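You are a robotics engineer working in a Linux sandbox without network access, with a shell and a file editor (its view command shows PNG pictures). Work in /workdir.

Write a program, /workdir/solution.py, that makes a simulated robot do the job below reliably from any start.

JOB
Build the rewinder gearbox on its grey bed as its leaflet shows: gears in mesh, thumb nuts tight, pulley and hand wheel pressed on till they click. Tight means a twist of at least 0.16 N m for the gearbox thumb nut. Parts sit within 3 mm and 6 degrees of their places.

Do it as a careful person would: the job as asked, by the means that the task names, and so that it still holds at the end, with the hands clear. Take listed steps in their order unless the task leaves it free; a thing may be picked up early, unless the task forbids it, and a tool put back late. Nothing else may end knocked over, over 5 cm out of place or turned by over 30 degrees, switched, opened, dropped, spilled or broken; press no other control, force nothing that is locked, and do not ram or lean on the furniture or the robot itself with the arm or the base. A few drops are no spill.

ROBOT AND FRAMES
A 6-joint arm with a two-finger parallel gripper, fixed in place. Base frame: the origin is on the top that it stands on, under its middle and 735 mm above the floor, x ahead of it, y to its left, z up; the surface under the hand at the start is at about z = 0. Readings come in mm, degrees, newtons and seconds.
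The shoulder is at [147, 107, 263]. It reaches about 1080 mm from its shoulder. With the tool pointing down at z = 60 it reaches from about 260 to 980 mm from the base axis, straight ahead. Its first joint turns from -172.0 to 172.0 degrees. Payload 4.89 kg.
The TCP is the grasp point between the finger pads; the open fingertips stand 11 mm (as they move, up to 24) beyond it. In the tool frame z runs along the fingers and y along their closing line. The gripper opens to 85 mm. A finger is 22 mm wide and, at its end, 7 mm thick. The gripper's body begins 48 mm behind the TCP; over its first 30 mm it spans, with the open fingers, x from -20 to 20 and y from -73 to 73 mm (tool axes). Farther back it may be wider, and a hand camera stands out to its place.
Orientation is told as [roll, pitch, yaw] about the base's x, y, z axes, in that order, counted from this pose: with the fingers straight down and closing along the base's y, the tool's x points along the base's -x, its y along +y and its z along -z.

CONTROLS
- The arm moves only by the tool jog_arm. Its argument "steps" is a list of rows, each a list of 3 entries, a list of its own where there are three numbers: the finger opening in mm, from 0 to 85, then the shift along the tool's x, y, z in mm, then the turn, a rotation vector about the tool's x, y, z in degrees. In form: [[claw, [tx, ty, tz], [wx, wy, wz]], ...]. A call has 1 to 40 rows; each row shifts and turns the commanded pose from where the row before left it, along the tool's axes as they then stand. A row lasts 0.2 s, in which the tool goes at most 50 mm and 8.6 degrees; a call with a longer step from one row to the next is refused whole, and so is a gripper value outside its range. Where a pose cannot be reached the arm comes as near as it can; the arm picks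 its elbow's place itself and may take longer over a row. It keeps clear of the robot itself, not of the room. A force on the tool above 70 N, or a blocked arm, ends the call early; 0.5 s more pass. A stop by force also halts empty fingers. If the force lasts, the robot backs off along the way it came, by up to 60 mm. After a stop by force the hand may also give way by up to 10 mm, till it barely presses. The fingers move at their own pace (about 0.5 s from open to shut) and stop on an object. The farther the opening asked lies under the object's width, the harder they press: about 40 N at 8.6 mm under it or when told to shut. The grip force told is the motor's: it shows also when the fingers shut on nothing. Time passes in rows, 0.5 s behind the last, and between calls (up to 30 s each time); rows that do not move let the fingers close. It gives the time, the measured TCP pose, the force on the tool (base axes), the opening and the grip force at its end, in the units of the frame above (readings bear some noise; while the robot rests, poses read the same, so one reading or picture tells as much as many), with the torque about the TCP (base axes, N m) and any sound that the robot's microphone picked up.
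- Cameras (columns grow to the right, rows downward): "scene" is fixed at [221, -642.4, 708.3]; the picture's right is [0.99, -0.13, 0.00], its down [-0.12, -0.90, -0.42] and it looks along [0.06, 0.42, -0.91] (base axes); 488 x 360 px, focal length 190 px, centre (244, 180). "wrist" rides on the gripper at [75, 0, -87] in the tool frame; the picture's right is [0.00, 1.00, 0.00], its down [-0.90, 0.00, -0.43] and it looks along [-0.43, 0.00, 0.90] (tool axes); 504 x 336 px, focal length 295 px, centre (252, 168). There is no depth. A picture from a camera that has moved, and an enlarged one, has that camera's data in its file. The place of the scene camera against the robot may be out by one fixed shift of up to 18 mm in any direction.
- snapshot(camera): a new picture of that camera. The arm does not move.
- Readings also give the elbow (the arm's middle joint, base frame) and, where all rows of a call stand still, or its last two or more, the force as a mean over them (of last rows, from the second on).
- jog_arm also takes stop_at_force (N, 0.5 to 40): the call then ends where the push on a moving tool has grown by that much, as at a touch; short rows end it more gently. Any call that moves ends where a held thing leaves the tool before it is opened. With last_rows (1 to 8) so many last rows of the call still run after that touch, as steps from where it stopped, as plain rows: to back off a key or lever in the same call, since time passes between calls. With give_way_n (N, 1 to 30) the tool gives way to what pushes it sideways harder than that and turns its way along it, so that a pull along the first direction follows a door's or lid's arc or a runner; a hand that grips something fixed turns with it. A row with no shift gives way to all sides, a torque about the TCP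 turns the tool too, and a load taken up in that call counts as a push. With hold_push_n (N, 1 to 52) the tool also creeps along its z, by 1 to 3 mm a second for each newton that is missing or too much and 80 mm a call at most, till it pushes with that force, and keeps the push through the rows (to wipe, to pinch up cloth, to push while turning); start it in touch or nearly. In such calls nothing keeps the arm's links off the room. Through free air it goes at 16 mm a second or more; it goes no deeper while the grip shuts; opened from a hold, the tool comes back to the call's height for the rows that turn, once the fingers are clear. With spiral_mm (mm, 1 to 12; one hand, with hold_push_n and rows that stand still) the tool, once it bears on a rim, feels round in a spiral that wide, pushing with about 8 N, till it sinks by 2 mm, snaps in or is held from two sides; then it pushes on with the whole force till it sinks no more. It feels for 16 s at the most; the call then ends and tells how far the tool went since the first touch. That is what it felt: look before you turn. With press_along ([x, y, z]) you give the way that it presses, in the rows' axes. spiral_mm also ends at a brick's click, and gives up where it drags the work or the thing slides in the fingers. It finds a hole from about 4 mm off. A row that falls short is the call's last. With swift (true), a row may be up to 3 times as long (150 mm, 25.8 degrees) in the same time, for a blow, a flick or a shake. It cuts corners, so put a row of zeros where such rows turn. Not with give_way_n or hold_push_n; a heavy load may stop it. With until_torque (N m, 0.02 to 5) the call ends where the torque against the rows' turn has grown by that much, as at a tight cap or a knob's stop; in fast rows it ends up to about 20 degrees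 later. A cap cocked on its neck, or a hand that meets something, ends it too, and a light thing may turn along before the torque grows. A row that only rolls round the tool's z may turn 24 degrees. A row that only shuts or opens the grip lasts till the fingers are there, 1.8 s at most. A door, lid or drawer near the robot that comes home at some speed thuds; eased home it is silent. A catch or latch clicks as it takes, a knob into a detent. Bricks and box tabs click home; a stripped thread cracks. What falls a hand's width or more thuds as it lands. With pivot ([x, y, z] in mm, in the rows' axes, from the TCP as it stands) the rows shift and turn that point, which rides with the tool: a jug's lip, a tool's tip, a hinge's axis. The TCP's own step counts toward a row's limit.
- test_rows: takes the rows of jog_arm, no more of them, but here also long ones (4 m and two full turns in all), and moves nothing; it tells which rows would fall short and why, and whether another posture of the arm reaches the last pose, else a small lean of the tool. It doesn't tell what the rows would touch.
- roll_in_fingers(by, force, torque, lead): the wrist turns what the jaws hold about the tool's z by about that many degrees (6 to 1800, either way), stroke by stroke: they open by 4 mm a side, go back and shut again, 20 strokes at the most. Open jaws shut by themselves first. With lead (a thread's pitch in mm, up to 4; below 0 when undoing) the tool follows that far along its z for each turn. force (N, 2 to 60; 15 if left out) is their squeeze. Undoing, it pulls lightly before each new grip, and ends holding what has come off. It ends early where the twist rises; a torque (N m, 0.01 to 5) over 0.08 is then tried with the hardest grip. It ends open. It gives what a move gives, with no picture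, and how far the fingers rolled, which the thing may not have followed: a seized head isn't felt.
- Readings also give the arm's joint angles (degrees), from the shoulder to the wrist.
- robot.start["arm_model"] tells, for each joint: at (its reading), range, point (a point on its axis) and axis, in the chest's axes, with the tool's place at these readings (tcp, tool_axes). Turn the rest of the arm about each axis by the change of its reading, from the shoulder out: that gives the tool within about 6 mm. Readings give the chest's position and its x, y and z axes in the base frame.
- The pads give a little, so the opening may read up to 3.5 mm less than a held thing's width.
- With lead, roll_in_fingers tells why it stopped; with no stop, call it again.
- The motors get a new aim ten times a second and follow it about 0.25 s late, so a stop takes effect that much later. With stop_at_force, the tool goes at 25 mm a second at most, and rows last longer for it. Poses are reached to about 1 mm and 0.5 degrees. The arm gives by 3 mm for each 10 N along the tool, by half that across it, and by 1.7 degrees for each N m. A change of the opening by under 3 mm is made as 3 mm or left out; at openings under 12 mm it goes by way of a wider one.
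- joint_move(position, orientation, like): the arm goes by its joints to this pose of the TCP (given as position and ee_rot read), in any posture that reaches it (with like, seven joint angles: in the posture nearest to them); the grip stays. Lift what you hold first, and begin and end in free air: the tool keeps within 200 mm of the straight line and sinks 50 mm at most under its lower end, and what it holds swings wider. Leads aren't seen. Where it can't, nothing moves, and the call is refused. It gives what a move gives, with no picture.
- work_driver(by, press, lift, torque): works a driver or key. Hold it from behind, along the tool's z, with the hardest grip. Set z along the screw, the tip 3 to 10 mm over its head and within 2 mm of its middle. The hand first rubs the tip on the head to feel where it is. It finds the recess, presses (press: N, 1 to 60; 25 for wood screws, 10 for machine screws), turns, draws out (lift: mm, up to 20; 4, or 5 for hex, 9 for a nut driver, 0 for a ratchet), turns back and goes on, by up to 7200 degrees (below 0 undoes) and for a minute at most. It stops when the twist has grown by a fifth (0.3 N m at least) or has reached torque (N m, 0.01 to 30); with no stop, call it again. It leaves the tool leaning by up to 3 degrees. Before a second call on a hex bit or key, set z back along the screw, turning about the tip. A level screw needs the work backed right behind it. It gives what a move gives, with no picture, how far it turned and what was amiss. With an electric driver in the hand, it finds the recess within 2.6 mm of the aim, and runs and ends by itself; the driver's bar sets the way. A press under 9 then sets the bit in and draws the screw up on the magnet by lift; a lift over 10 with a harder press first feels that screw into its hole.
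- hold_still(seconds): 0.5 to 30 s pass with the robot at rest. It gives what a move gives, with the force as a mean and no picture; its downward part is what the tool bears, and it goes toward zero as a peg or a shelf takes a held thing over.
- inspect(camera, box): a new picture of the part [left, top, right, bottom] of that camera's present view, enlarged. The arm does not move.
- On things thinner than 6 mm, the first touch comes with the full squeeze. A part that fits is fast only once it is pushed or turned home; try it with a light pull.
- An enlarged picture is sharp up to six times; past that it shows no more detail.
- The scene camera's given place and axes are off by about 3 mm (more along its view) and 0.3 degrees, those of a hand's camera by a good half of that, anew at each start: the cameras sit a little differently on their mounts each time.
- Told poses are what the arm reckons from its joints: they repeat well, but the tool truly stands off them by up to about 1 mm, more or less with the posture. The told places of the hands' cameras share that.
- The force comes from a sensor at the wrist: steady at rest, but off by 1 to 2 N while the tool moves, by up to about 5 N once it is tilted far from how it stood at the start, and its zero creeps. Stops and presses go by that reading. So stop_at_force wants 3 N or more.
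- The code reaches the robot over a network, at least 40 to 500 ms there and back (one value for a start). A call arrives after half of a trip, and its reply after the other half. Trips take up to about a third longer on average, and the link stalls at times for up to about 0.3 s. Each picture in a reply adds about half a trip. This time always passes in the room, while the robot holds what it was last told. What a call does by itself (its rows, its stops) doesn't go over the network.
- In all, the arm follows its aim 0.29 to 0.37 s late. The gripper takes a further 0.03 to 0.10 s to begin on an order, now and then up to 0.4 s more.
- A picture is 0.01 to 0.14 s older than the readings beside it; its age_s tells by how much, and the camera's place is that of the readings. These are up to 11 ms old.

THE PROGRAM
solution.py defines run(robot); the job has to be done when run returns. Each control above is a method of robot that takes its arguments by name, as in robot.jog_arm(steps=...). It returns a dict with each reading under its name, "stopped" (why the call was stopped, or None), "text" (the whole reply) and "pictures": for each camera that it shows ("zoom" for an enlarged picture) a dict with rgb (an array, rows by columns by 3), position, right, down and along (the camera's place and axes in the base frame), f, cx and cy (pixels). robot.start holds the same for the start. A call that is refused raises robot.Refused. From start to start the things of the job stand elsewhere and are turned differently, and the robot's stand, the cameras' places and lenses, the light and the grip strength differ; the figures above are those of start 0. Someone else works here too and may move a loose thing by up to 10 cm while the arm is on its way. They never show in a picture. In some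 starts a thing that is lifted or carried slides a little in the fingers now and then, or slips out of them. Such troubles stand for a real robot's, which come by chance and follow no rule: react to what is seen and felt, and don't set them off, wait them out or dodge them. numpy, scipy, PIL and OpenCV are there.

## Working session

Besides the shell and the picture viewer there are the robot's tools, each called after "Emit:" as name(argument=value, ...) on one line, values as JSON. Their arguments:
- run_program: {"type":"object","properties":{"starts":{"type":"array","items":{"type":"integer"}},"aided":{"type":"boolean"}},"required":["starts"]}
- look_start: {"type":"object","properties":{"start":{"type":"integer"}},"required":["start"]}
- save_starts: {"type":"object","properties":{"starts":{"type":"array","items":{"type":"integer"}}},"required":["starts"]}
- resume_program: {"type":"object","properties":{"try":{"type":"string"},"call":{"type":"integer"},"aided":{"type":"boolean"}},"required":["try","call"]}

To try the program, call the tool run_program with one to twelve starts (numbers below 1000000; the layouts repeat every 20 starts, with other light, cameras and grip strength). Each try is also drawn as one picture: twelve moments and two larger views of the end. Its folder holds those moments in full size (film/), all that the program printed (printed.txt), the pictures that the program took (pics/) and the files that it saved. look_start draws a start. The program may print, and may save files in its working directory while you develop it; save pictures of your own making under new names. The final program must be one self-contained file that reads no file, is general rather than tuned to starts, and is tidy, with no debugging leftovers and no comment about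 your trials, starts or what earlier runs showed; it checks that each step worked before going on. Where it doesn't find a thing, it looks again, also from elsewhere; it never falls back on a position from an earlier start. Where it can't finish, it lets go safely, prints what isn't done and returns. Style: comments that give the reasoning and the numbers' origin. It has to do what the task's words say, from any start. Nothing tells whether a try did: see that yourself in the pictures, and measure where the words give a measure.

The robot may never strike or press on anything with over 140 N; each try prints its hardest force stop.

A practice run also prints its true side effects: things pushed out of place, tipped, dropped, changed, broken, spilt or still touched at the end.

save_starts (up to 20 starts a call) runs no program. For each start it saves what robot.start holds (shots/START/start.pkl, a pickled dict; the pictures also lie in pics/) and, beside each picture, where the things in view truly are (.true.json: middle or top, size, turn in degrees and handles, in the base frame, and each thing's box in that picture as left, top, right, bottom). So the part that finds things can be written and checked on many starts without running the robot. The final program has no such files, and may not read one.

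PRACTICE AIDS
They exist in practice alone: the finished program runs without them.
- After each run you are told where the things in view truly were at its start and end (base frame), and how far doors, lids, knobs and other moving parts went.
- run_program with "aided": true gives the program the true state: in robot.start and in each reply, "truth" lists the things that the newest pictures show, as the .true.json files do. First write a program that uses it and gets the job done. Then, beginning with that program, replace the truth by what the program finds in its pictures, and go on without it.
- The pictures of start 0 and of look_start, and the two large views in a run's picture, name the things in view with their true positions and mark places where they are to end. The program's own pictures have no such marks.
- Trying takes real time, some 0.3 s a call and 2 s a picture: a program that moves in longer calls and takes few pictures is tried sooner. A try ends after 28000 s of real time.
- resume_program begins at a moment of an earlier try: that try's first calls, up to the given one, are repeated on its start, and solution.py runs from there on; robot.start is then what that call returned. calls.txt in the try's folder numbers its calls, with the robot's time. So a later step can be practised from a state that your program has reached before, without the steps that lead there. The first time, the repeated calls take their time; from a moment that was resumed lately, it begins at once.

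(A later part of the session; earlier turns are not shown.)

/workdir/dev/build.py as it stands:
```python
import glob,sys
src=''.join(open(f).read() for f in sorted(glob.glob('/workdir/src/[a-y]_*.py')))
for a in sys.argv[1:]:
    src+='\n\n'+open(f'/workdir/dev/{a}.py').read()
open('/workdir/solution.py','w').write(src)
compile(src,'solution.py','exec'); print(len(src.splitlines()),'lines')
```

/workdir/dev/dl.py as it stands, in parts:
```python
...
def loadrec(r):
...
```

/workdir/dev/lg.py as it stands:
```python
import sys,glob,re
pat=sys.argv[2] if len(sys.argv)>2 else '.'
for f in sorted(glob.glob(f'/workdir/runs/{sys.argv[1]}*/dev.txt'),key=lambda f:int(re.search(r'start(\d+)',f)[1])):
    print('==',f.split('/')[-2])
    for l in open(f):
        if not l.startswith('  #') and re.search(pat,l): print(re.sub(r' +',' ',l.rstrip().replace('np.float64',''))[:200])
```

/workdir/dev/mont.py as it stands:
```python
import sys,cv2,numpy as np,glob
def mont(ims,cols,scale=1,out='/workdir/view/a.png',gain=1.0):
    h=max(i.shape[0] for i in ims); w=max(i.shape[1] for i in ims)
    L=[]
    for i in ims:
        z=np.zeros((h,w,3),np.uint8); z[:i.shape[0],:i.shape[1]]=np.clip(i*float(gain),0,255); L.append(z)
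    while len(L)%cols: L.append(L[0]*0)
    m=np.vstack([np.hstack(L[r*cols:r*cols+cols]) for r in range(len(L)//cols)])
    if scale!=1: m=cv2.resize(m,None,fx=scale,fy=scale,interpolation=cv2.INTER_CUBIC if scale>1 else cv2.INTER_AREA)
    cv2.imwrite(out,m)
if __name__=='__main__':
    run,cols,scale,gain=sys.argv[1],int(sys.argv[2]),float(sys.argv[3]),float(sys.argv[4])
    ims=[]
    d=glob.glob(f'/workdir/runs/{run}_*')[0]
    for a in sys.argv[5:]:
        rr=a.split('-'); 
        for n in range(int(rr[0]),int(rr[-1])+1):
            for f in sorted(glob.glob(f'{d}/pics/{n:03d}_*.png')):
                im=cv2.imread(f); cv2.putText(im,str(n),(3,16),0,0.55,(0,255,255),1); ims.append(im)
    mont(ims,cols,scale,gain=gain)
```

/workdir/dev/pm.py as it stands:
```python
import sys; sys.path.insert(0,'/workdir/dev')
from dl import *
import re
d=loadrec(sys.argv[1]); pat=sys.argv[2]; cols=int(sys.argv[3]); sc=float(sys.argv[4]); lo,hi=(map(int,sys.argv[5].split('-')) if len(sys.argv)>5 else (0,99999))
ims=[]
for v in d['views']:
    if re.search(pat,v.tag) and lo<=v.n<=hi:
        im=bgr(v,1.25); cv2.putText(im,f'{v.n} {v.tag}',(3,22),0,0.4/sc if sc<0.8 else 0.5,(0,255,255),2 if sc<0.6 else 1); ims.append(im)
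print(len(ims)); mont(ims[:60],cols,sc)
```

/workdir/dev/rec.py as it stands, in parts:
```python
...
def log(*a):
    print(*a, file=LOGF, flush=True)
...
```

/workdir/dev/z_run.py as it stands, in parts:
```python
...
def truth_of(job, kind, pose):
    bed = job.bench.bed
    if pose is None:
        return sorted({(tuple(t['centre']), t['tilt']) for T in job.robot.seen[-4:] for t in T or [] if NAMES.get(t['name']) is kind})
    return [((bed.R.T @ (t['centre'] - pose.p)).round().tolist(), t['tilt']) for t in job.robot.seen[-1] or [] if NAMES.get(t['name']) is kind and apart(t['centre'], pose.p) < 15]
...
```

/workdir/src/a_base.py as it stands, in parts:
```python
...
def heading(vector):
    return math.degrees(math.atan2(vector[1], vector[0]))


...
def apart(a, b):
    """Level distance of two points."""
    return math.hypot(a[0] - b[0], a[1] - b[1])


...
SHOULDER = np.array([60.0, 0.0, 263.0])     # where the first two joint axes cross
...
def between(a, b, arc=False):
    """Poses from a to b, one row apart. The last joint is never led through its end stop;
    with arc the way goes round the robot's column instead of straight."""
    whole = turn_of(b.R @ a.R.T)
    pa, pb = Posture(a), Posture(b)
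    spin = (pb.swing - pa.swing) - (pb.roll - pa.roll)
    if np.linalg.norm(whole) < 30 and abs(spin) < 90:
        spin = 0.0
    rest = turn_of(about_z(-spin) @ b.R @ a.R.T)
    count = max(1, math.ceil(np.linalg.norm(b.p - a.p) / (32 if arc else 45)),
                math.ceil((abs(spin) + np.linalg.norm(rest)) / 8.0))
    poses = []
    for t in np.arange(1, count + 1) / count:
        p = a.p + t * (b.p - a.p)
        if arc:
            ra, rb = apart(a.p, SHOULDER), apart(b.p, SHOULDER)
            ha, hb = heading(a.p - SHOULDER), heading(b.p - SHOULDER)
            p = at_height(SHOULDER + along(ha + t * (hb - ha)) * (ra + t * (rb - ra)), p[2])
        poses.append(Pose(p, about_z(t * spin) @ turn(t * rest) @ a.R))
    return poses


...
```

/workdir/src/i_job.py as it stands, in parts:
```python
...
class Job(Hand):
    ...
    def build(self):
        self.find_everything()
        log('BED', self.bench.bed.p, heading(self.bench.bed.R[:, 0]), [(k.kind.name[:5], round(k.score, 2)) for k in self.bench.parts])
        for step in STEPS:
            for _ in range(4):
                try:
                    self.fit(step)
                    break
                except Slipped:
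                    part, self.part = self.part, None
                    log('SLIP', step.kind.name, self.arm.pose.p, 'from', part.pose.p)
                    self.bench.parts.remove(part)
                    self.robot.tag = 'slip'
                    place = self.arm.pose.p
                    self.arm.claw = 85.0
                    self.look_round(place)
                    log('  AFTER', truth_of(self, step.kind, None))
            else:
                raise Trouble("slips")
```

View /workdir/runs/022_start0/film.png

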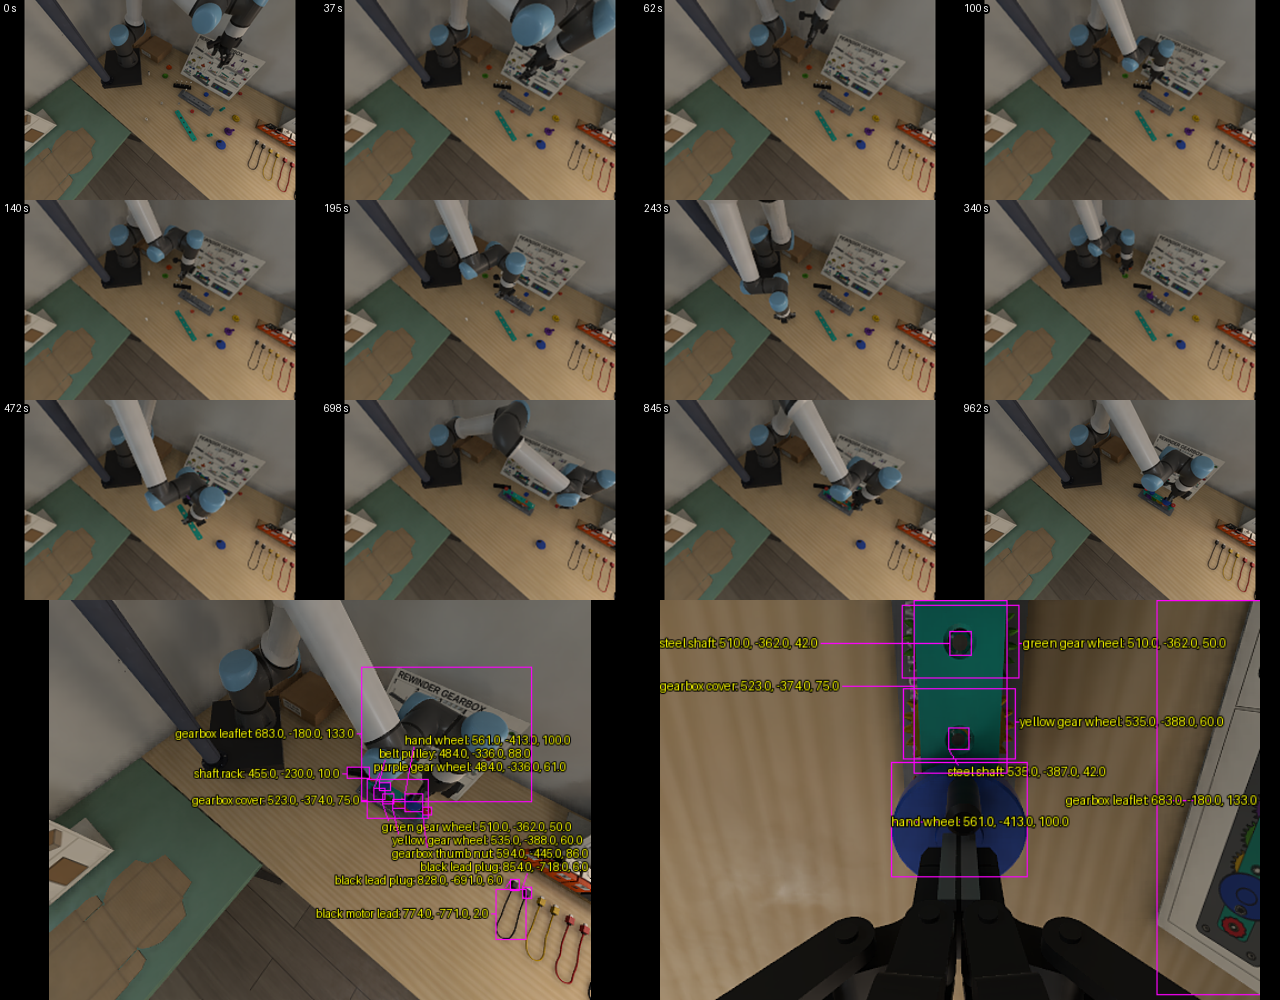

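```bash
cd /workdir && python dev/lg.py 022_start1 'BED|PICK|STRANGE|MISSING|NO GRIP|SLIP|AFTER|File|Error|NoWay' | cut -c1-400; python dev/lg.py 022_start2 'BED|PICK|STRANGE|MISSING|NO GRIP|SLIP|AFTER|File|Error|NoWay|far|near'| cut -c1-300; tail -32 runs/022_start2/dev.txt | head -12 | cut -c1-250; python dev/lg.py 022_start3 'PICK|STRANGE|MISSING|NO GRIP|SLIP|AFTER|File|Error|NoWay|ROLL|PRESS'; cat dev/dl.py dev/plan.py
```

```text
== 022_start1
BED [ 628.93 -268.94 -0.29] -44.73145150247958 [('pulle', (0.82)), ('cover', (0.81)), ('long ', (0.8)), ('hand ', (0.77)), ('green', (0.76)), ('yello', (0.75)), ('purpl', (0.75)), ('short', (0.73)), (
PICK shaft [543.86 -99.91 3.71] lean 0 yaw -29 n 8
PICK shaft [521.54 -74.26 3.71] lean 0 yaw -29 n 8
PICK shaft [499.22 -48.61 3.71] lean 0 yaw -19 n 8
PICK shaft [476.9 -22.97 3.71] lean 0 yaw -19 n 8
PICK short spacer [ 703.31 -258.69 -0.29] lean 0 yaw 32 n 8
PICK medium spacer [ 767.03 -251.63 -0.29] lean 0 yaw -33 n 8
PICK medium spacer [ 292.86 -190.4 -0.29] lean 0 yaw -69 n 8
PICK long spacer [ 767.4 -252.37 0.14] lean 0 yaw -33 n 8
SLIP long spacer [ 767.3 -252.1 132.8] from [ 767.54 -252.47 0.38]
 AFTER [((767.0, -252.0, 14.0), 0), ((787.0, -254.0, 8.0), 90)]
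PICK long spacer [329.28 -86.39 -0.29] lean 10 yaw -46 n 8
PICK long spacer [ 793.4 -254.97 -0.29] lean 0 yaw 63 n 8
MISSING
PICK long spacer [ 778.54 -253.92 -0.29] lean 0 yaw -8 n 8
MISSING
PICK long spacer [ 942.68 -580. -0.29] lean 48 yaw 162 n 8
STRANGE
PICK long spacer [ 934.52 -592.06 -0.29] lean 48 yaw 161 n 8
MISSING
 File "solution.py", line 1629, in run
 File "solution.py", line 1572, in build
 File "solution.py", line 1543, in fit
 File "solution.py", line 1418, in pick
 File "solution.py", line 1259, in plan_grasp
 raise NoWay(f"the fingers can't get round the {part.kind.name}")
<run_path>.NoWay: the fingers can't get round the short spacer
== 022_start2
 File "solution.py", line 1629, in run
 File "solution.py", line 1567, in build
 File "solution.py", line 1191, in find_everything
 File "solution.py", line 1171, in survey
 File "solution.py", line 1136, in overviews
 File "solution.py", line 220, in move
 File "solution.py", line 208, in follow
 File "solution.py", line 199, in jog
 File "solution.py", line 1601, in call
Refused: row 1 steps farther than a row can; nothing moved
  #69 snapshot 
Traceback (most recent call last):
  File "solution.py", line 1629, in run
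    job.build(); print('done')
    ~~~~~~~~~^^
  File "solution.py", line 1567, in build
    self.find_everything()
    ~~~~~~~~~~~~~~~~~~~~^^
  File "solution.py", line 1191, in find_everything
    return self.survey()
           ~~~~~~~~~~~^^
  File "solution.py", line 1171, in survey
== 022_start3
PICK shaft [ 461.34 -177.48 4.2 ] lean 0 yaw -42 n 8
PICK shaft [ 445.59 -147.35 4.2 ] lean 0 yaw -42 n 8
PICK shaft [ 429.84 -117.21 4.2 ] lean 0 yaw -42 n 8
PICK shaft [414.09 -87.08 4.2 ] lean 0 yaw -32 n 8
PICK short spacer [ 741.45 -396.34 0.2 ] lean 0 yaw -68 n 8
PICK medium spacer [ 269.55 -234.71 0.2 ] lean 0 yaw -74 n 8
PICK long spacer [ 626.68 -232.43 0.2 ] lean 0 yaw -64 n 8
PICK extra long spacer [ 581.61 -155.27 0.2 ] lean 0 yaw -30 n 8
PICK purple gear [ 689.91 -572.19 0.2 ] lean 0 yaw -47 n 8
MISSING
PICK purple gear [ 657.58 -636.85 0.2 ] lean 0 yaw -54 n 8
PICK green gear [ 359.58 -392.34 0.2 ] lean 0 yaw -65 n 8
PICK yellow gear [ 520.17 -615.77 0.2 ] lean 0 yaw -68 n 8
PICK orange gear [308.35 -66.29 0.2 ] lean 10 yaw -45 n 8
PICK orange gear [ 352.14 -135.13 0.2 ] lean 0 yaw -45 n 8
PICK pillar [ 622.78 -181.71 0.2 ] lean 0 yaw -11 n 8
PICK pillar [ 786.47 -560.48 0.2 ] lean 0 yaw -44 n 12
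PICK cover [ 459.24 -320.29 0.2 ] lean 0 yaw -49 n 8
PICK thumb nut [ 439.85 -418.55 0.2 ] lean 0 yaw -60 n 8
 ROLL None 81.2047358323543
 ROLL None 78.39781848405806
 ROLL the twist at the wrist rose to the torque asked for 77.89341820622892
PICK thumb nut [ 737.18 -333.36 0.2 ] lean 0 yaw 84 n 8
 ROLL None 81.11091758786446
 ROLL None 77.711791696603
 ROLL the twist at the wrist rose to the torque asked for 77.51232887256106
PICK pulley [ 753.54 -491.74 0.2 ] lean 0 yaw -41 n 8
 PRESS 12 -0.41633751957350285 ['snap']
PICK hand wheel [ 904.85 -364.25 0.2 ] lean -10 yaw 1 n 8
PICK hand wheel [ 834.66 -415.91 0.2 ] lean 0 yaw -39 n 8
 PRESS 12 -0.01633751957349716 []
 PRESS 24 -1.0163375195734972 ['snap']
import glob,pickle,sys,numpy as np,cv2
from mont import mont
np.set_printoptions(precision=2,suppress=True,linewidth=170)
src=''.join(open(f).read() for f in sorted(glob.glob('/workdir/src/[a-y]_*.py')))
exec(compile(src,'src','exec'),globals())
class FEye(Eye):
    def __init__(s): s.mount=MOUNT; s.lens=dict(f=294.8,cx=252.,cy=168.); s.wood=None
def mkview(eye,l):
    p=l['pic']; R=Rotation.from_matrix(np.stack([p['right'],p['down'],p['along']],1)).as_matrix()@MOUNT.R.T
    return View(eye,p,Pose(l['pos'],R),l['gap'])
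def load(r): return pickle.load(open(f'/workdir/runs/{r}/log.pkl','rb'))
def bgr(v,g=1.0): return np.clip(v.rgb[...,::-1]*g,0,255).astype(np.uint8).copy()
def loadrec(r):
    d=pickle.load(open(glob.glob(f'/workdir/runs/{r}')[0]+'/log.pkl','rb'))
    eye=FEye()
    if 'mount' in d: eye.mount=Pose(*d['mount'])
    eye.wood=d.get('wood'); d['eye']=eye
    if 'bed' in d: d['bed']=Pose(*d['bed'])
    vs=[]
    for l in d['pics']:
        if l['cam']=='scene': continue
        l['pic']['rgb']=cv2.imdecode(l['pic']['rgb'],1); v=mkview(eye,l); v.tag=l['tag']; v.n=l['n']; v.truth=l['truth']; vs.append(v)
    eye.lens={k:d['pics'][0]['pic'][k] for k in ('f','cx','cy')}
    d['views']=vs
    return d
def draw(im,v,outline,pose,col=(0,255,255)):
    _,px,_=outline.edges(pose,v)
    for x,y in px:
        if 0<=x<504 and 0<=y<336: im[int(y),int(x)]=col
    return im
def surv(s): return loadrec(f'01[23]_start{s}')
def alltruth(d):
    T=[]
    for tr in [d['truth0']]+[l['truth'] for l in d['pics']]:
        for t in tr or []:
            if not any(k['name']==t['name'] and apart(k['centre'],t['centre'])<4 for k in T): T.append(t)
    return T
JOB=('gear','shaft','pillar','cover','nut','pulley','hand wheel')
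def isjob(t): return any(k in t['name'] for k in JOB) and 'leaflet' not in t['name']

NAMES = {'steel shaft': SHAFT, 'short gear spacer': SPACERS[0], 'medium gear spacer': SPACERS[1], 'long gear spacer': SPACERS[2], 'extra long gear spacer': SPACERS[3],
         'purple gear wheel': PURPLE, 'green gear wheel': GREEN, 'yellow gear wheel': YELLOW, 'orange gear wheel': ORANGE, 'cover pillar': PILLAR, 'gearbox cover': COVER,
         'gearbox thumb nut': NUT, 'belt pulley': PULLEY, 'hand wheel': HAND_WHEEL,'shaft rack':RACK}
import json
def fulltruth(s,d):
    T=alltruth(d)
    for f in glob.glob(f'/workdir/shots/{s}/**/*.true.json',recursive=True):
        j=json.load(open(f)); j=j if isinstance(j,list) else j.get('things',j)
        for t in j:
            if not any(k['name']==t['name'] and apart(k['centre'],t['centre'])<4 for k in T): T.append(t)
    return T
import sys,time; sys.path.insert(0,'/workdir/dev')
from dl import *
def log(*a): pass
def mkjob(s):
    d=surv(s); bed=Pose(at_height(d['bed'].p,0),d['bed'].R); V=[v for v in d['views'] if v.tag=='survey']
    if s==19: bed=bed@Pose([36,0,0])
    j=Job.__new__(Job); j.eye=d['eye']; j.bench=Bench(bed); j.part=None; j.misses=[]
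    class A: claw=85.; aim=pose=V[-1].tool
    j.arm=A(); j.can_stand=lambda p: True
    j.bench.add_leaflet(find_leaflet([j.hide_known(v) for v in V],bed)[1])
    j.take_stock(V,lambda p: apart(p, SHOULDER) < 1060 and (np.abs(bed.into(p)[:2]) < [620, 440]).all()); j.bench.map_clutter(V)
    return j
if __name__=='__main__':
  for s in map(int,sys.argv[1:]):
    j=mkjob(s); B=j.bench; out=f'{s}: n={len(B.parts)}'; t0=time.time()
    for st in STEPS:
        c=j.candidates(st.kind)
        if not c: out+=f' NONE {st.kind.name}'; continue
        part=c[0]
        try:
            way=j.plan_grasp(part); g=way[0]; pts=B.points_near(part.pose.p,part)
            room=min(B.room(k,part.kind.width+SPARE,pts) for k in way); lean=round(math.degrees(math.asin(g.R[2,0])))
            if abs(lean)>20 or room<4 or len(way)!=8: out+=f' | {st.kind.name[:7]} {B.bed.into(part.pose.p)[:2].round()} r{apart(g.p,SHOULDER):.0f} l{lean} c{room:.0f}'+(f' n{len(way)}' if len(way)!=8 else '')+(' nolook' if j.viewpoint(part,way) is way[-1] else '')
        except NoWay: out+=f' | FAIL {st.kind.name} {B.bed.into(part.pose.p)[:2].round()} r{apart(part.pose.p,SHOULDER):.0f}'
        part.fitted=True; part.pose=B.bed@Pose([st.u,0,st.seat])
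    print(out,f't{time.time()-t0:.0f}',flush=True)
```

```bash
cd /workdir && grep -n -B8 -A6 '^SLIP' runs/022_start1/dev.txt | cut -c1-260; grep -n -B4 '^Traceback' runs/022_start2/dev.txt | cut -c1-260; grep -h -B3 -i 'left the tool' runs/0*/dev.txt | cut -c1-220 | head -40
```

```text
244-  near long spacer [0.38 0.29 0.  ] [ 767.54 -252.47    0.38] 0.76
245-  near extra long spacer [-2.62  2.43  0.  ] [ 767.54 -252.47    0.38] 0.4
246-  #204 jog_arm 2r  t=265 p=[768.1, -252.6, 88.5] rot=[0.0, -0.2, -32.8] F=[0.3, 0.3, -0.4] T=[-0.06, 0.06, 0.01] gap=26.9/0.0 
247-  #205 jog_arm 5r {'stop_at_force': 7} t=268 p=[768.0, -252.5, 30.9] rot=[0.0, -0.2, -32.8] F=[0.1, -0.3, 0.4] T=[0.04, 0.03, 0.02] gap=26.9/0.0 
248-  #206 jog_arm 2r  t=270 p=[768.0, -252.5, 30.9] rot=[0.1, -0.2, -32.8] F=[-0.4, -0.8, 0.6] T=[0.11, -0.03, 0.03] gap=14.8/33.2  mean force=[0.03, -0.4, 0.33]
249-  #207 inspect long spacer look
250-  seehold 0.51 0.79
251-  #208 jog_arm 8r  t=272 p=[767.3, -252.1, 132.8] rot=[0.0, -0.2, -32.8] F=[0.7, -0.3, -0.7] T=[0.03, 0.1, 0.0] gap=5.9/0.1 stopped in row 8: the held thing left the tool; the commanded pose is now the measured one heard=thud stopped in row 8=the held thin
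252:SLIP long spacer [ 767.3 -252.1  132.8] from [ 767.54 -252.47    0.38]
253-  #210 jog_arm 12r  t=277 p=[732.5, -256.1, 309.8] rot=[0.0, 11.8, -20.8] F=[0.8, -0.3, -1.1] T=[0.06, 0.13, 0.0] gap=85.0/0.0  mean force=[0.08, -0.51, -0.65]
254-  #211 snapshot slip
255-  #213 jog_arm 10r  t=280 p=[762.9, -155.9, 309.8] rot=[0.0, 11.8, -12.5] F=[0.0, -0.6, -0.8] T=[0.09, 0.01, 0.0] gap=85.0/0.1  mean force=[0.06, -0.05, -0.71]
256-  #214 snapshot slip
257-  AFTER [((767.0, -252.0, 14.0), 0), ((787.0, -254.0, 8.0), 90)]
258-PICK long spacer [329.28 -86.39  -0.29] lean 10 yaw -46 n 8
45-  #65 snapshot 
46-  #67 jog_arm 14r  t=86 p=[735.0, -430.7, 311.8] rot=[0.1, -0.2, -32.8] F=[-0.2, -0.4, 0.2] T=[0.06, -0.03, -0.01] gap=85.1/0.0 
47-  #68 jog_arm 2r  t=88 p=[734.4, -429.7, 309.8] rot=[0.4, 0.2, -32.3] F=[-0.8, -0.2, 0.0] T=[0.03, -0.1, -0.01] gap=85.1/0.1 
48-  #69 snapshot 
49:Traceback (most recent call last):
  #37 jog_arm 2r  t=480 p=[833.0, -591.3, 58.1] rot=[-0.2, 14.8, 160.0] F=[0.9, -0.8, -0.3] T=[0.09, 0.12, 0.03] gap=33.7/37.1 
  #38 inspect pulley lifted
 truth [([838.0, -594.0, 37.0], 0)]
  #39 jog_arm 27r  t=482 p=[826.1, -584.7, 200.3] rot=[0.0, 15.2, 163.4] F=[0.2, -1.2, 0.2] T=[0.14, 0.03, 0.04] gap=24.5/0.1 stopped in row 5: the held thing left the tool; the commanded pose is now the measured one sto
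SHORT stopped in row 5: the held thing left the tool; the commanded pose is now the measured one [ 826.1 -584.7  200.3] [ 523.98 -305.2   126.47]
--
  #22 jog_arm 3r {'stop_at_force': 8} t=32 p=[470.5, -165.8, 81.5] rot=[0.0, 0.0, -40.0] F=[-0.2, -0.4, 0.1] T=[0.04, -0.03, 0.01] gap=20.4/0.0 
  #23 jog_arm 2r  t=33 p=[470.5, -165.8, 81.5] rot=[0.0, 0.0, -40.0] F=[0.3, 0.1, 0.4] T=[-0.02, 0.04, 0.0] gap=8.0/45.5  mean force=[0.13, 0.02, 0.29]
 gripped 8.0 [ 0.09 -0.18 76.68]
  #24 jog_arm 2r  t=35 p=[470.6, -165.9, 111.7] rot=[0.0, 0.0, -40.0] F=[0.3, 0.0, -0.5] T=[-0.02, 0.03, -0.02] gap=0.0/32.1 stopped in row 2: the held thing left the tool; the commanded pose is now the measured one stop
SHORT stopped in row 2: the held thing left the tool; the commanded pose is now the measured one [ 470.6 -165.9  111.7] [ 470.43 -165.83  111.43]
--
  #206 jog_arm 2r  t=270 p=[768.0, -252.5, 30.9] rot=[0.1, -0.2, -32.8] F=[-0.4, -0.8, 0.6] T=[0.11, -0.03, 0.03] gap=14.8/33.2  mean force=[0.03, -0.4, 0.33]
  #207 inspect long spacer look
  seehold 0.51 0.79
  #208 jog_arm 8r  t=272 p=[767.3, -252.1, 132.8] rot=[0.0, -0.2, -32.8] F=[0.7, -0.3, -0.7] T=[0.03, 0.1, 0.0] gap=5.9/0.1 stopped in row 8: the held thing left the tool; the commanded pose is now the measured one heard
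```

```bash
cd /workdir && python - <<'E'
import re
p='src/a_base.py'; s=open(p).read()
s=s.replace('''    count = max(1, math.ceil(np.linalg.norm(b.p - a.p) / (32 if arc else 45)),
                math.ceil((abs(spin) + np.linalg.norm(rest)) / 8.0))
''','''    ra, rb = apart(a.p, SHOULDER), apart(b.p, SHOULDER)
    ha, hb = heading(a.p - SHOULDER), heading(b.p - SHOULDER)
    length = math.hypot(max(ra, rb) * math.radians(hb - ha), rb - ra, b.p[2] - a.p[2]) if arc else np.linalg.norm(b.p - a.p)
    count = max(1, math.ceil(length / 45), math.ceil((abs(spin) + np.linalg.norm(rest)) / 8))     # a row's limits: 50 mm, 8.6 degrees
''')
s=s.replace('''            ra, rb = apart(a.p, SHOULDER), apart(b.p, SHOULDER)
            ha, hb = heading(a.p - SHOULDER), heading(b.p - SHOULDER)
            p = at''','''            p = at''')
open(p,'w').write(s)
p='src/i_job.py'; s=open(p).read()
s=s.replace('''                    log('  AFTER', truth_of(self, step.kind, None))
''','''                    log('  AFTER', truth_of(self, step.kind, None), self.robot.seen[-1])
                    if all(t > 10 for c, t in truth_of(self, step.kind, None) if apart(c, part.pose.p) > 3): break
''')
open(p,'w').write(s)
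E
python dev/build.py rec z_run; python - <<'E'
import sys; sys.path.insert(0,'/workdir/dev')
from dl import *
d=loadrec('022_start1')
for v in d['views']:
    if v.tag=='slip':
        print([t for t in v.truth if 'long' in t['name']]); 
E
python dev/pm.py 022_start1 'slip|long' 3 0.8 209-240
```

```text
1633 lines
[{'name': 'long gear spacer', 'centre': [787.0, -254.0, 8.0], 'size': [15.0, 15.0, 28.0], 'yaw': 84.0, 'tilt': 90, 'foot_top_z': [-3.0, 18.0]}, {'name': 'extra long gear spacer', 'centre': [329.0, -86.0, 19.0], 'size': [15.0, 15.0, 38.0], 'yaw': -147.0, 'tilt': 0, 'foot_top_z': [0.0, 38.0]}]
[{'name': 'long gear spacer', 'centre': [787.0, -254.0, 8.0], 'size': [15.0, 15.0, 28.0], 'yaw': 84.0, 'tilt': 90, 'foot_top_z': [-3.0, 18.0]}, {'name': 'extra long gear spacer', 'centre': [329.0, -86.0, 19.0], 'size': [15.0, 15.0, 38.0], 'yaw': -147.0, 'tilt': 0, 'foot_top_z': [0.0, 38.0]}]
12
```

Emit:
run_program(starts=[2,4,5,6,7,8,9,10], aided=true)

```text
start 2: the program ran to its end; ended at 1000 s after 521 calls; force stops 0; side effects: none; picture: runs/023_start2/film.png
truly, at the start (base frame, mm): steel shaft middle [323.0, -113.0, 40.0], turned -37.0 degrees; short gear spacer middle [460.0, -224.0, 4.0], turned -60.0 degrees; purple gear wheel middle [729.0, -635.0, 31.0], turned 55.0 degrees; steel shaft middle [350.0, -134.0, 40.0], turned -37.0 degrees; medium gear spacer middle [323.0, -358.0, 9.0], turned 126.0 degrees; green gear wheel middle [253.0, -395.0, 10.0], turned -52.0 degrees; steel shaft middle [378.0, -154.0, 40.0], turned -37.0 degrees; long gear spacer middle [290.0, -342.0, 14.0], turned 117.0 degrees; yellow gear wheel middle [863.0, -432.0, 10.0], turned 83.0 degrees; steel shaft middle [405.0, -174.0, 40.0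], turned -37.0 degrees; extra long gear spacer middle [297.0, -272.0, 19.0], turned 68.0 degrees; orange gear wheel middle [257.0, -65.0, 16.0], turned 160.0 degrees; cover pillar middle [634.0, -576.0, 25.0], turned 93.0 degrees; cover pillar middle [569.0, -578.0, 25.0], turned 132.0 degrees; gearbox cover middle [429.0, -480.0, 4.0], turned -25.0 degrees; gearbox thumb nut middle [661.0, -708.0, 7.0], turned 101.0 degrees
truly, at the end (base frame, mm): purple gear wheel middle [485.0, -337.0, 61.0], turned 43.0 degrees; steel shaft middle [536.0, -387.0, 42.0], turned -34.0 degrees; green gear wheel middle [510.0, -362.0, 50.0], turned -16.0 degrees; steel shaft middle [510.0, -362.0, 42.0], turned -34.0 degrees; yellow gear wheel middle [536.0, -387.0, 60.0], turned 17.0 degrees; orange gear wheel middle [561.0, -413.0, 76.0], turned 130.0 degrees; cover pillar middle [452.0, -304.0, 47.0], turned 82.0 degrees; gearbox cover middle [523.0, -375.0, 75.0], turned -45.0 degrees; gearbox thumb nut middle [594.0, -445.0, 86.0], turned 125.0 degrees; gearbox thumb nut middle [452.0, -304.0, 86.0], turned 60.0 degrees; belt pulley middle [485.0, -337.0, 88.0], turned -42.0 degrees; hand wheel middle [561.0, -413.0, 100.0], turned -13.0 degrees; gearbox leaflet middle [695.0, -201.0, 133.0], turned -49.0 degrees; shaft rack middle [364.0, -144.0, 10.0], turned -36.0 degrees; black motor lead middle [774.0, -771.0, 2.0]
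done

start 4: the program ran to its end; ended at 538 s after 395 calls; force stops 0; side effects: none; picture: runs/023_start4/film.png
truly, at the start (base frame, mm): steel shaft middle [467.0, -139.0, 40.0], turned -30.0 degrees; short gear spacer middle [397.0, -296.0, 4.0], turned 121.0 degrees; purple gear wheel middle [819.0, -575.0, 31.0], turned 110.0 degrees; steel shaft middle [496.0, -156.0, 40.0], turned -30.0 degrees; medium gear spacer middle [445.0, -364.0, 9.0], turned 32.0 degrees; green gear wheel middle [326.0, -363.0, 10.0], turned 74.0 degrees; steel shaft middle [526.0, -173.0, 40.0], turned -30.0 degrees; long gear spacer middle [421.0, -175.0, 14.0], turned -73.0 degrees; yellow gear wheel middle [918.0, -399.0, 10.0], turned -114.0 degrees; steel shaft middle [555.0, -190.0, 40.0], turned -30.0 degrees; extra long gear spacer middle [237.0, -210.0, 19.0], turned -24.0 degrees; orange gear wheel middle [186.0, -168.0, 16.0], turned 123.0 degrees; cover pillar middle [704.0, -565.0, 25.0], turned 11.0 degrees; cover pillar middle [544.0, -498.0, 25.0], turned 138.0 degrees; gearbox cover middle [429.0, -536.0, 4.0], turned -8.0 degrees; gearbox thumb nut middle [608.0, -707.0, 7.0], turned 94.0 degrees
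truly, at the end (base frame, mm): steel shaft middle [596.0, -377.0, 42.0], turned -34.0 degrees; purple gear wheel middle [520.0, -300.0, 61.0], turned 118.0 degrees; steel shaft middle [571.0, -352.0, 42.0], turned -35.0 degrees; green gear wheel middle [545.0, -327.0, 50.0], turned 109.0 degrees; steel shaft middle [545.0, -327.0, 42.0], turned -34.0 degrees; yellow gear wheel middle [571.0, -353.0, 60.0], turned -136.0 degrees; steel shaft middle [520.0, -300.0, 42.0], turned -35.0 degrees; extra long gear spacer middle [596.0, -377.0, 41.0], turned 4.0 degrees; orange gear wheel middle [186.0, -168.0, 16.0], turned 123.0 degrees; cover pillar middle [704.0, -565.0, 25.0], turned 11.0 degrees; cover pillar middle [544.0, -498.0, 25.0], turned 138.0 degrees; gearbox cover middle [429.0, -536.0, 4.0], turned -8.0 degrees; gearbox thumb nut middle [608.0, -707.0, 7.0], turned 94.0 degrees; gearbox thumb nut middle [670.0, -533.0, 7.0], turned -107.0 degrees; belt pulley middle [713.0, -374.0, 7.0], turned -117.0 degrees; hand wheel middle [738.0, -635.0, 19.0], turned 58.0 degrees
NoWay("the fingers can't get round the orange gear")

start 5: the program ran to its end; ended at 1091 s after 538 calls; force stops 0; side effects: none; picture: runs/023_start5/film.png
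truly, at the start (base frame, mm): purple gear wheel middle [510.0, -517.0, 31.0], turned -162.0 degrees; green gear wheel middle [311.0, -219.0, 10.0], turned -60.0 degrees; long gear spacer middle [340.0, -133.0, 14.0], turned -26.0 degrees; yellow gear wheel middle [678.0, -551.0, 10.0], turned 117.0 degrees; extra long gear spacer middle [394.0, -267.0, 19.0], turned -45.0 degrees; orange gear wheel middle [267.0, -120.0, 16.0], turned 31.0 degrees; cover pillar middle [640.0, -498.0, 25.0], turned -40.0 degrees; cover pillar middle [524.0, -241.0, 25.0], turned 66.0 degrees; gearbox cover middle [297.0, -461.0, 4.0], turned -26.0 degrees; gearbox thumb nut middle [700.0, -454.0, 7.0], turned 53.0 degrees; gearbox thumb nut middle [879.0, -448.0, 7.0], turned -88.0 degrees; belt pulley middle [838.0, -594.0, 7.0], turned 106.0 degrees; hand wheel middle [746.0, -612.0, 19.0], turned 2.0 degrees; gearbox leaflet middle [711.0, -184.0, 133.0], turned -45.0 degrees
truly, at the end (base frame, mm): purple gear wheel middle [520.0, -301.0, 61.0], turned -144.0 degrees; steel shaft middle [571.0, -352.0, 42.0], turned -35.0 degrees; green gear wheel middle [545.0, -327.0, 50.0], turned -42.0 degrees; steel shaft middle [545.0, -326.0, 42.0], turned -34.0 degrees; yellow gear wheel middle [571.0, -352.0, 60.0], turned 120.0 degrees; extra long gear spacer middle [384.0, -232.0, 8.0], turned 15.0 degrees; orange gear wheel middle [596.0, -378.0, 73.0], turned 20.0 degrees; cover pillar middle [629.0, -410.0, 47.0], turned -33.0 degrees; cover pillar middle [487.0, -269.0, 47.0], turned 124.0 degrees; gearbox cover middle [558.0, -339.0, 75.0], turned -45.0 degrees; gearbox thumb nut middle [487.0, -268.0, 86.0], turned 92.0 degrees; gearbox thumb nut middle [629.0, -410.0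, 86.0], turned -50.0 degrees; belt pulley middle [520.0, -301.0, 88.0], turned 105.0 degrees; hand wheel middle [597.0, -378.0, 98.0], turned -12.0 degrees; gearbox leaflet middle [711.0, -184.0, 133.0], turned -45.0 degrees; shaft rack middle [456.0, -157.0, 10.0], turned -33.0 degrees
done

start 6: the program ran to its end; ended at 1145 s after 518 calls; force stops 0; side effects: none; picture: runs/023_start6/film.png
truly, at the start (base frame, mm): short gear spacer middle [366.0, -218.0, 4.0], turned 152.0 degrees; purple gear wheel middle [818.0, -258.0, 31.0], turned -54.0 degrees; green gear wheel middle [520.0, -194.0, 10.0], turned -113.0 degrees; long gear spacer middle [339.0, -181.0, 14.0], turned -31.0 degrees; yellow gear wheel middle [877.0, -522.0, 10.0], turned 55.0 degrees; extra long gear spacer middle [530.0, 128.0, 19.0], turned 9.0 degrees; orange gear wheel middle [574.0, 53.0, 16.0], turned 30.0 degrees; cover pillar middle [873.0, -381.0, 25.0], turned 157.0 degrees; cover pillar middle [838.0, -469.0, 25.0], turned -159.0 degrees; gearbox cover middle [559.0, -505.0, 4.0], turned 148.0 degrees; gearbox thumb nut middle [618.0, -83.0, 7.0], turned 129.0 degrees; gearbox thumb nut middle [578.0, -266.0, 7.0], turned 142.0 degrees; belt pulley middle [964.0, -397.0, 7.0], turned 7.0 degrees; hand wheel middle [653.0, -440.0, 19.0], turned -42.0 degrees
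truly, at the end (base frame, mm): purple gear wheel middle [626.0, -195.0, 61.0], turned -51.0 degrees; steel shaft middle [677.0, -246.0, 42.0], turned -32.0 degrees; green gear wheel middle [651.0, -221.0, 50.0], turned -120.0 degrees; steel shaft middle [651.0, -221.0, 42.0], turned -31.0 degrees; yellow gear wheel middle [677.0, -246.0, 60.0], turned 70.0 degrees; orange gear wheel middle [703.0, -272.0, 76.0], turned 16.0 degrees; cover pillar middle [594.0, -162.0, 47.0], turned 163.0 degrees; cover pillar middle [735.0, -304.0, 47.0], turned -154.0 degrees; gearbox cover middle [664.0, -233.0, 75.0], turned 135.0 degrees; gearbox thumb nut middle [735.0, -304.0, 86.0], turned 131.0 degrees; belt pulley middle [626.0, -195.0, 88.0], turned 56.0 degrees; hand wheel middle [703.0, -272.0, 100.0], turned -22.0 degrees; gearbox leaflet middle [847.0, -69.0, 133.0], turned -43.0 degrees; shaft rack middle [453.0, -47.0, 10.0], turned -24.0 degrees; black lead plug middle [969.0, -550.0, 6.0], turned -45.0 degrees; black motor lead middle [916.0, -630.0, 2.0]
done

start 7: the program ran to its end; ended at 1086 s after 528 calls; force stops 0; side effects: none; picture: runs/023_start7/film.png
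truly, at the start (base frame, mm): purple gear wheel middle [647.0, -530.0, 31.0], turned -152.0 degrees; green gear wheel middle [240.0, -264.0, 10.0], turned -141.0 degrees; steel shaft middle [420.0, -164.0, 40.0], turned -48.0 degrees; yellow gear wheel middle [560.0, -624.0, 10.0], turned -49.0 degrees; steel shaft middle [443.0, -189.0, 40.0], turned -48.0 degrees; orange gear wheel middle [249.0, -109.0, 16.0], turned -178.0 degrees; cover pillar middle [561.0, -338.0, 25.0], turned -20.0 degrees; cover pillar middle [478.0, -465.0, 25.0], turned 57.0 degrees; gearbox cover middle [345.0, -554.0, 4.0], turned -141.0 degrees; gearbox thumb nut middle [520.0, -265.0, 7.0], turned -19.0 degrees; gearbox thumb nut middle [540.0, -536.0, 7.0], turned -22.0 degrees; belt pulley middle [727.0, -687.0, 7.0], turned -163.0 degrees; hand wheel middle [766.0, -495.0, 19.0], turned -59.0 degrees; gearbox leaflet middle [659.0, -179.0, 133.0], turned -48.0 degrees; shaft rack middle [408.0, -152.0, 10.0], turned -48.0 degrees
truly, at the end (base frame, mm): steel shaft middle [535.0, -387.0, 42.0], turned -47.0 degrees; green gear wheel middle [510.0, -362.0, 50.0], turned -108.0 degrees; steel shaft middle [510.0, -362.0, 42.0], turned -47.0 degrees; yellow gear wheel middle [535.0, -388.0, 60.0], turned -29.0 degrees; orange gear wheel middle [562.0, -413.0, 76.0], turned -173.0 degrees; gearbox cover middle [523.0, -375.0, 75.0], turned -45.0 degrees; gearbox thumb nut middle [594.0, -445.0, 86.0], turned 32.0 degrees; hand wheel middle [562.0, -413.0, 100.0], turned -62.0 degrees; gearbox leaflet middle [659.0, -179.0, 133.0], turned -48.0 degrees; shaft rack middle [408.0, -152.0, 10.0], turned -48.0 degrees; black lead plug middle [828.0, -691.0, 6.0], turned -45.0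 degrees; black motor lead middle [774.0, -771.0, 2.0]; black lead plug middle [855.0, -718.0, 6.0], turned -45.0 degrees
done

start 8: the program ran to its end; ended at 949 s after 505 calls; force stops 0; side effects: none; picture: runs/023_start8/film.png
truly, at the start (base frame, mm): steel shaft middle [396.0, -204.0, 40.0], turned -79.0 degrees; short gear spacer middle [237.0, -120.0, 4.0], turned 100.0 degrees; purple gear wheel middle [445.0, -598.0, 31.0], turned -114.0 degrees; steel shaft middle [403.0, -238.0, 40.0], turned -79.0 degrees; medium gear spacer middle [388.0, -397.0, 9.0], turned -69.0 degrees; green gear wheel middle [404.0, 7.0, 10.0], turned 136.0 degrees; steel shaft middle [409.0, -271.0, 40.0], turned -79.0 degrees; long gear spacer middle [294.0, -103.0, 14.0], turned -127.0 degrees; yellow gear wheel middle [742.0, -533.0, 10.0], turned -50.0 degrees; steel shaft middle [416.0, -304.0, 40.0], turned -79.0 degrees; extra long gear spacer middle [312.0, -322.0, 19.0], turned -166.0 degrees; orange gear wheel middle [242.0, -261.0, 16.0], turned -179.0 degrees; cover pillar middle [584.0, -220.0, 25.0], turned 65.0 degrees; cover pillar middle [661.0, -305.0, 25.0], turned 146.0 degrees; gearbox cover middle [443.0, -458.0, 4.0], turned 26.0 degrees; gearbox thumb nut middle [695.0, -467.0, 7.0], turned -112.0 degrees
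truly, at the end (base frame, mm): purple gear wheel middle [520.0, -301.0, 61.0], turned -91.0 degrees; steel shaft middle [571.0, -352.0, 42.0], turned -76.0 degrees; green gear wheel middle [546.0, -327.0, 50.0], turned 114.0 degrees; steel shaft middle [546.0, -327.0, 42.0], turned -63.0 degrees; yellow gear wheel middle [572.0, -352.0, 60.0], turned -49.0 degrees; orange gear wheel middle [596.0, -377.0, 76.0], turned -151.0 degrees; cover pillar middle [488.0, -268.0, 47.0], turned 60.0 degrees; cover pillar middle [629.0, -410.0, 47.0], turned 135.0 degrees; gearbox cover middle [558.0, -339.0, 75.0], turned -45.0 degrees; gearbox thumb nut middle [488.0, -269.0, 86.0], turned -61.0 degrees; gearbox thumb nut middle [629.0, -410.0, 86.0], turned 62.0 degrees; belt pulley middle [520.0, -301.0, 88.0], turned -102.0 degrees; hand wheel middle [596.0, -377.0, 100.0], turned 175.0 degrees; gearbox leaflet middle [773.0, -188.0, 133.0], turned -43.0 degrees; shaft rack middle [406.0, -254.0, 10.0], turned -79.0 degrees; black lead plug middle [863.0, -656.0, 6.0], turned -45.0 degrees
done

start 9: the program ran to its end; ended at 361 s after 262 calls; force stops 0; side effects: none; picture: runs/023_start9/film.png
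truly, at the start (base frame, mm): short gear spacer middle [676.0, -351.0, 4.0], turned -166.0 degrees; purple gear wheel middle [271.0, -292.0, 31.0], turned -29.0 degrees; medium gear spacer middle [834.0, -115.0, 9.0], turned -34.0 degrees; green gear wheel middle [676.0, -61.0, 10.0], turned 55.0 degrees; steel shaft middle [806.0, -363.0, 40.0], turned 176.0 degrees; long gear spacer middle [822.0, -460.0, 14.0], turned -32.0 degrees; yellow gear wheel middle [415.0, -380.0, 10.0], turned -120.0 degrees; steel shaft middle [772.0, -361.0, 40.0], turned 176.0 degrees; orange gear wheel middle [790.0, -237.0, 16.0], turned -5.0 degrees; cover pillar middle [627.0, -403.0, 25.0], turned 118.0 degrees; cover pillar middle [294.0, -518.0, 25.0], turned 105.0 degrees; gearbox cover middle [397.0, -28.0, 4.0], turned 152.0 degrees; gearbox thumb nut middle [544.0, -400.0, 7.0], turned -56.0 degrees; belt pulley middle [198.0, -139.0, 7.0], turned 131.0 degrees; hand wheel middle [175.0, -216.0, 19.0], turned -64.0 degrees; gearbox leaflet middle [547.0, -544.0, 133.0], turned 180.0 degrees
truly, at the end (base frame, mm): steel shaft middle [619.0, -305.0, 42.0], turned 165.0 degrees; purple gear wheel middle [271.0, -292.0, 31.0], turned -29.0 degrees; steel shaft middle [583.0, -305.0, 42.0], turned -180.0 degrees; green gear wheel middle [676.0, -61.0, 10.0], turned 55.0 degrees; steel shaft middle [547.0, -305.0, 42.0], turned -180.0 degrees; yellow gear wheel middle [415.0, -380.0, 10.0], turned -120.0 degrees; steel shaft middle [511.0, -305.0, 42.0], turned -177.0 degrees; orange gear wheel middle [790.0, -237.0, 16.0], turned -5.0 degrees; cover pillar middle [627.0, -403.0, 25.0], turned 118.0 degrees; cover pillar middle [294.0, -518.0, 25.0], turned 105.0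 degrees; gearbox cover middle [397.0, -28.0, 4.0], turned 152.0 degrees; gearbox thumb nut middle [154.0, -347.0, 7.0], turned -85.0 degrees; belt pulley middle [198.0, -139.0, 7.0], turned 131.0 degrees; hand wheel middle [175.0, -216.0, 19.0], turned -64.0 degrees; black lead plug middle [125.0, -297.0, 6.0], turned 180.0 degrees; black lead plug middle [88.0, -297.0, 6.0], turned -180.0 degrees
NoWay("the fingers can't get round the short spacer")

start 10: the program ran to its end; ended at 1019 s after 471 calls; force stops 0; side effects: none; picture: runs/023_start10/film.png
truly, at the start (base frame, mm): short gear spacer middle [529.0, -209.0, 4.0], turned -120.0 degrees; purple gear wheel middle [602.0, -359.0, 31.0], turned -103.0 degrees; medium gear spacer middle [369.0, -373.0, 9.0], turned 15.0 degrees; green gear wheel middle [451.0, -73.0, 10.0], turned -21.0 degrees; steel shaft middle [580.0, -11.0, 40.0], turned -32.0 degrees; yellow gear wheel middle [818.0, -456.0, 10.0], turned -93.0 degrees; steel shaft middle [608.0, -30.0, 40.0], turned -32.0 degrees; extra long gear spacer middle [353.0, -123.0, 19.0], turned -105.0 degrees; orange gear wheel middle [769.0, -201.0, 16.0], turned 98.0 degrees; cover pillar middle [516.0, -145.0, 25.0], turned 176.0 degrees; cover pillar middle [576.0, -289.0, 25.0], turned -62.0 degrees; gearbox cover middle [443.0, -252.0, 4.0], turned -40.0 degrees; gearbox thumb nut middle [535.0, -442.0, 7.0], turned 46.0 degrees; gearbox thumb nut middle [764.0, -553.0, 7.0], turned -168.0 degrees; belt pulley middle [869.0, -386.0, 7.0], turned -13.0 degrees; hand wheel middle [623.0, -614.0, 19.0], turned 110.0 degrees
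truly, at the end (base frame, mm): purple gear wheel middle [627.0, -195.0, 61.0], turned -87.0 degrees; steel shaft middle [677.0, -246.0, 42.0], turned -50.0 degrees; green gear wheel middle [652.0, -220.0, 50.0], turned -38.0 degrees; steel shaft middle [652.0, -221.0, 42.0], turned -51.0 degrees; yellow gear wheel middle [677.0, -246.0, 60.0], turned -81.0 degrees; orange gear wheel middle [703.0, -272.0, 76.0], turned 94.0 degrees; cover pillar middle [594.0, -163.0, 47.0], turned -176.0 degrees; cover pillar middle [735.0, -304.0, 47.0], turned -53.0 degrees; gearbox cover middle [665.0, -233.0, 75.0], turned -45.0 degrees; gearbox thumb nut middle [594.0, -163.0, 86.0], turned 60.0 degrees; gearbox thumb nut middle [735.0, -304.0, 86.0], turned -149.0 degrees; belt pulley middle [627.0, -195.0, 88.0], turned -24.0 degrees; hand wheel middle [703.0, -272.0, 100.0], turned 140.0 degrees; gearbox leaflet middle [834.0, -38.0, 133.0], turned -46.0 degrees; shaft rack middle [566.0, -2.0, 10.0], turned -32.0 degrees; black lead plug middle [969.0, -550.0, 6.0], turned -45.0 degrees
done
```

```bash
cd /workdir; python dev/lg.py 023 'STRANGE|MISSING|NO GRIP|SLIP|AFTER|Error|NoWay|Trouble|PRESS' | cut -c1-150
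```

```text
== 023_start2
 PRESS 12 -0.5234583811634366 ['snap']
 PRESS 12 -0.2234583811634394 ['snap']
== 023_start4
MISSING
 raise NoWay(f"the fingers can't get round the {part.kind.name}")
<run_path>.NoWay: the fingers can't get round the orange gear
== 023_start5
SLIP extra long spacer [ 394. -267.2 142.3] from [ 393.74 -266.9 -0.58]
 AFTER [((384.0, -232.0, 8.0), 90), ((394.0, -267.0, 19.0), 0)] [{'name': 'short gear spacer', 'centre': [520.0, -301.0, 26.0], 'size': [15.0, 15.0, 8
 PRESS 12 0.9303209407901676 []
 PRESS 24 -0.3696790592098296 ['snap']
 PRESS 12 -1.469679059209838 []
 PRESS 24 -1.469679059209838 []
 PRESS 34 -1.5696790592098324 []
 PRESS 40 -1.969679059209838 []
== 023_start6
 PRESS 12 -1.3279372728722763 ['snap']
 PRESS 12 -0.1279372728722734 []
 PRESS 24 -0.027937272872279095 []
 PRESS 34 -1.8279372728722763 ['snap']
== 023_start7
MISSING
 PRESS 12 0.09937208669541064 []
 PRESS 24 -0.9006279133045894 ['snap']
 PRESS 12 -0.2006279133045865 []
 PRESS 24 -0.2006279133045865 []
 PRESS 34 -1.8006279133045808 ['snap']
== 023_start8
 PRESS 12 -0.411064194795145 []
 PRESS 24 -1.5110641947951393 ['snap']
 PRESS 12 -0.411064194795145 []
 PRESS 24 -1.2110641947951422 ['snap']
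== 023_start9
SLIP short spacer [ 675.5 -350.5 132.1] from [ 675.56 -350.44 -0.1 ]
 AFTER [((482.0, -350.0, 4.0), 0), ((676.0, -351.0, 4.0), 0)] [{'name': 'steel shaft', 'centre': [619.0, -305.0, 42.0], 'size': [8.0, 8.0, 72.0], 'yaw
STRANGE
MISSING
 raise NoWay(f"the fingers can't get round the {part.kind.name}")
<run_path>.NoWay: the fingers can't get round the short spacer
== 023_start10
 PRESS 12 0.46318571953196397 []
 PRESS 24 0.5631857195319583 []
 PRESS 34 -0.6368142804680303 ['snap']
 PRESS 12 0.2631857195319611 []
 PRESS 24 0.2631857195319611 []
 PRESS 34 -0.9368142804680417 ['snap']
```

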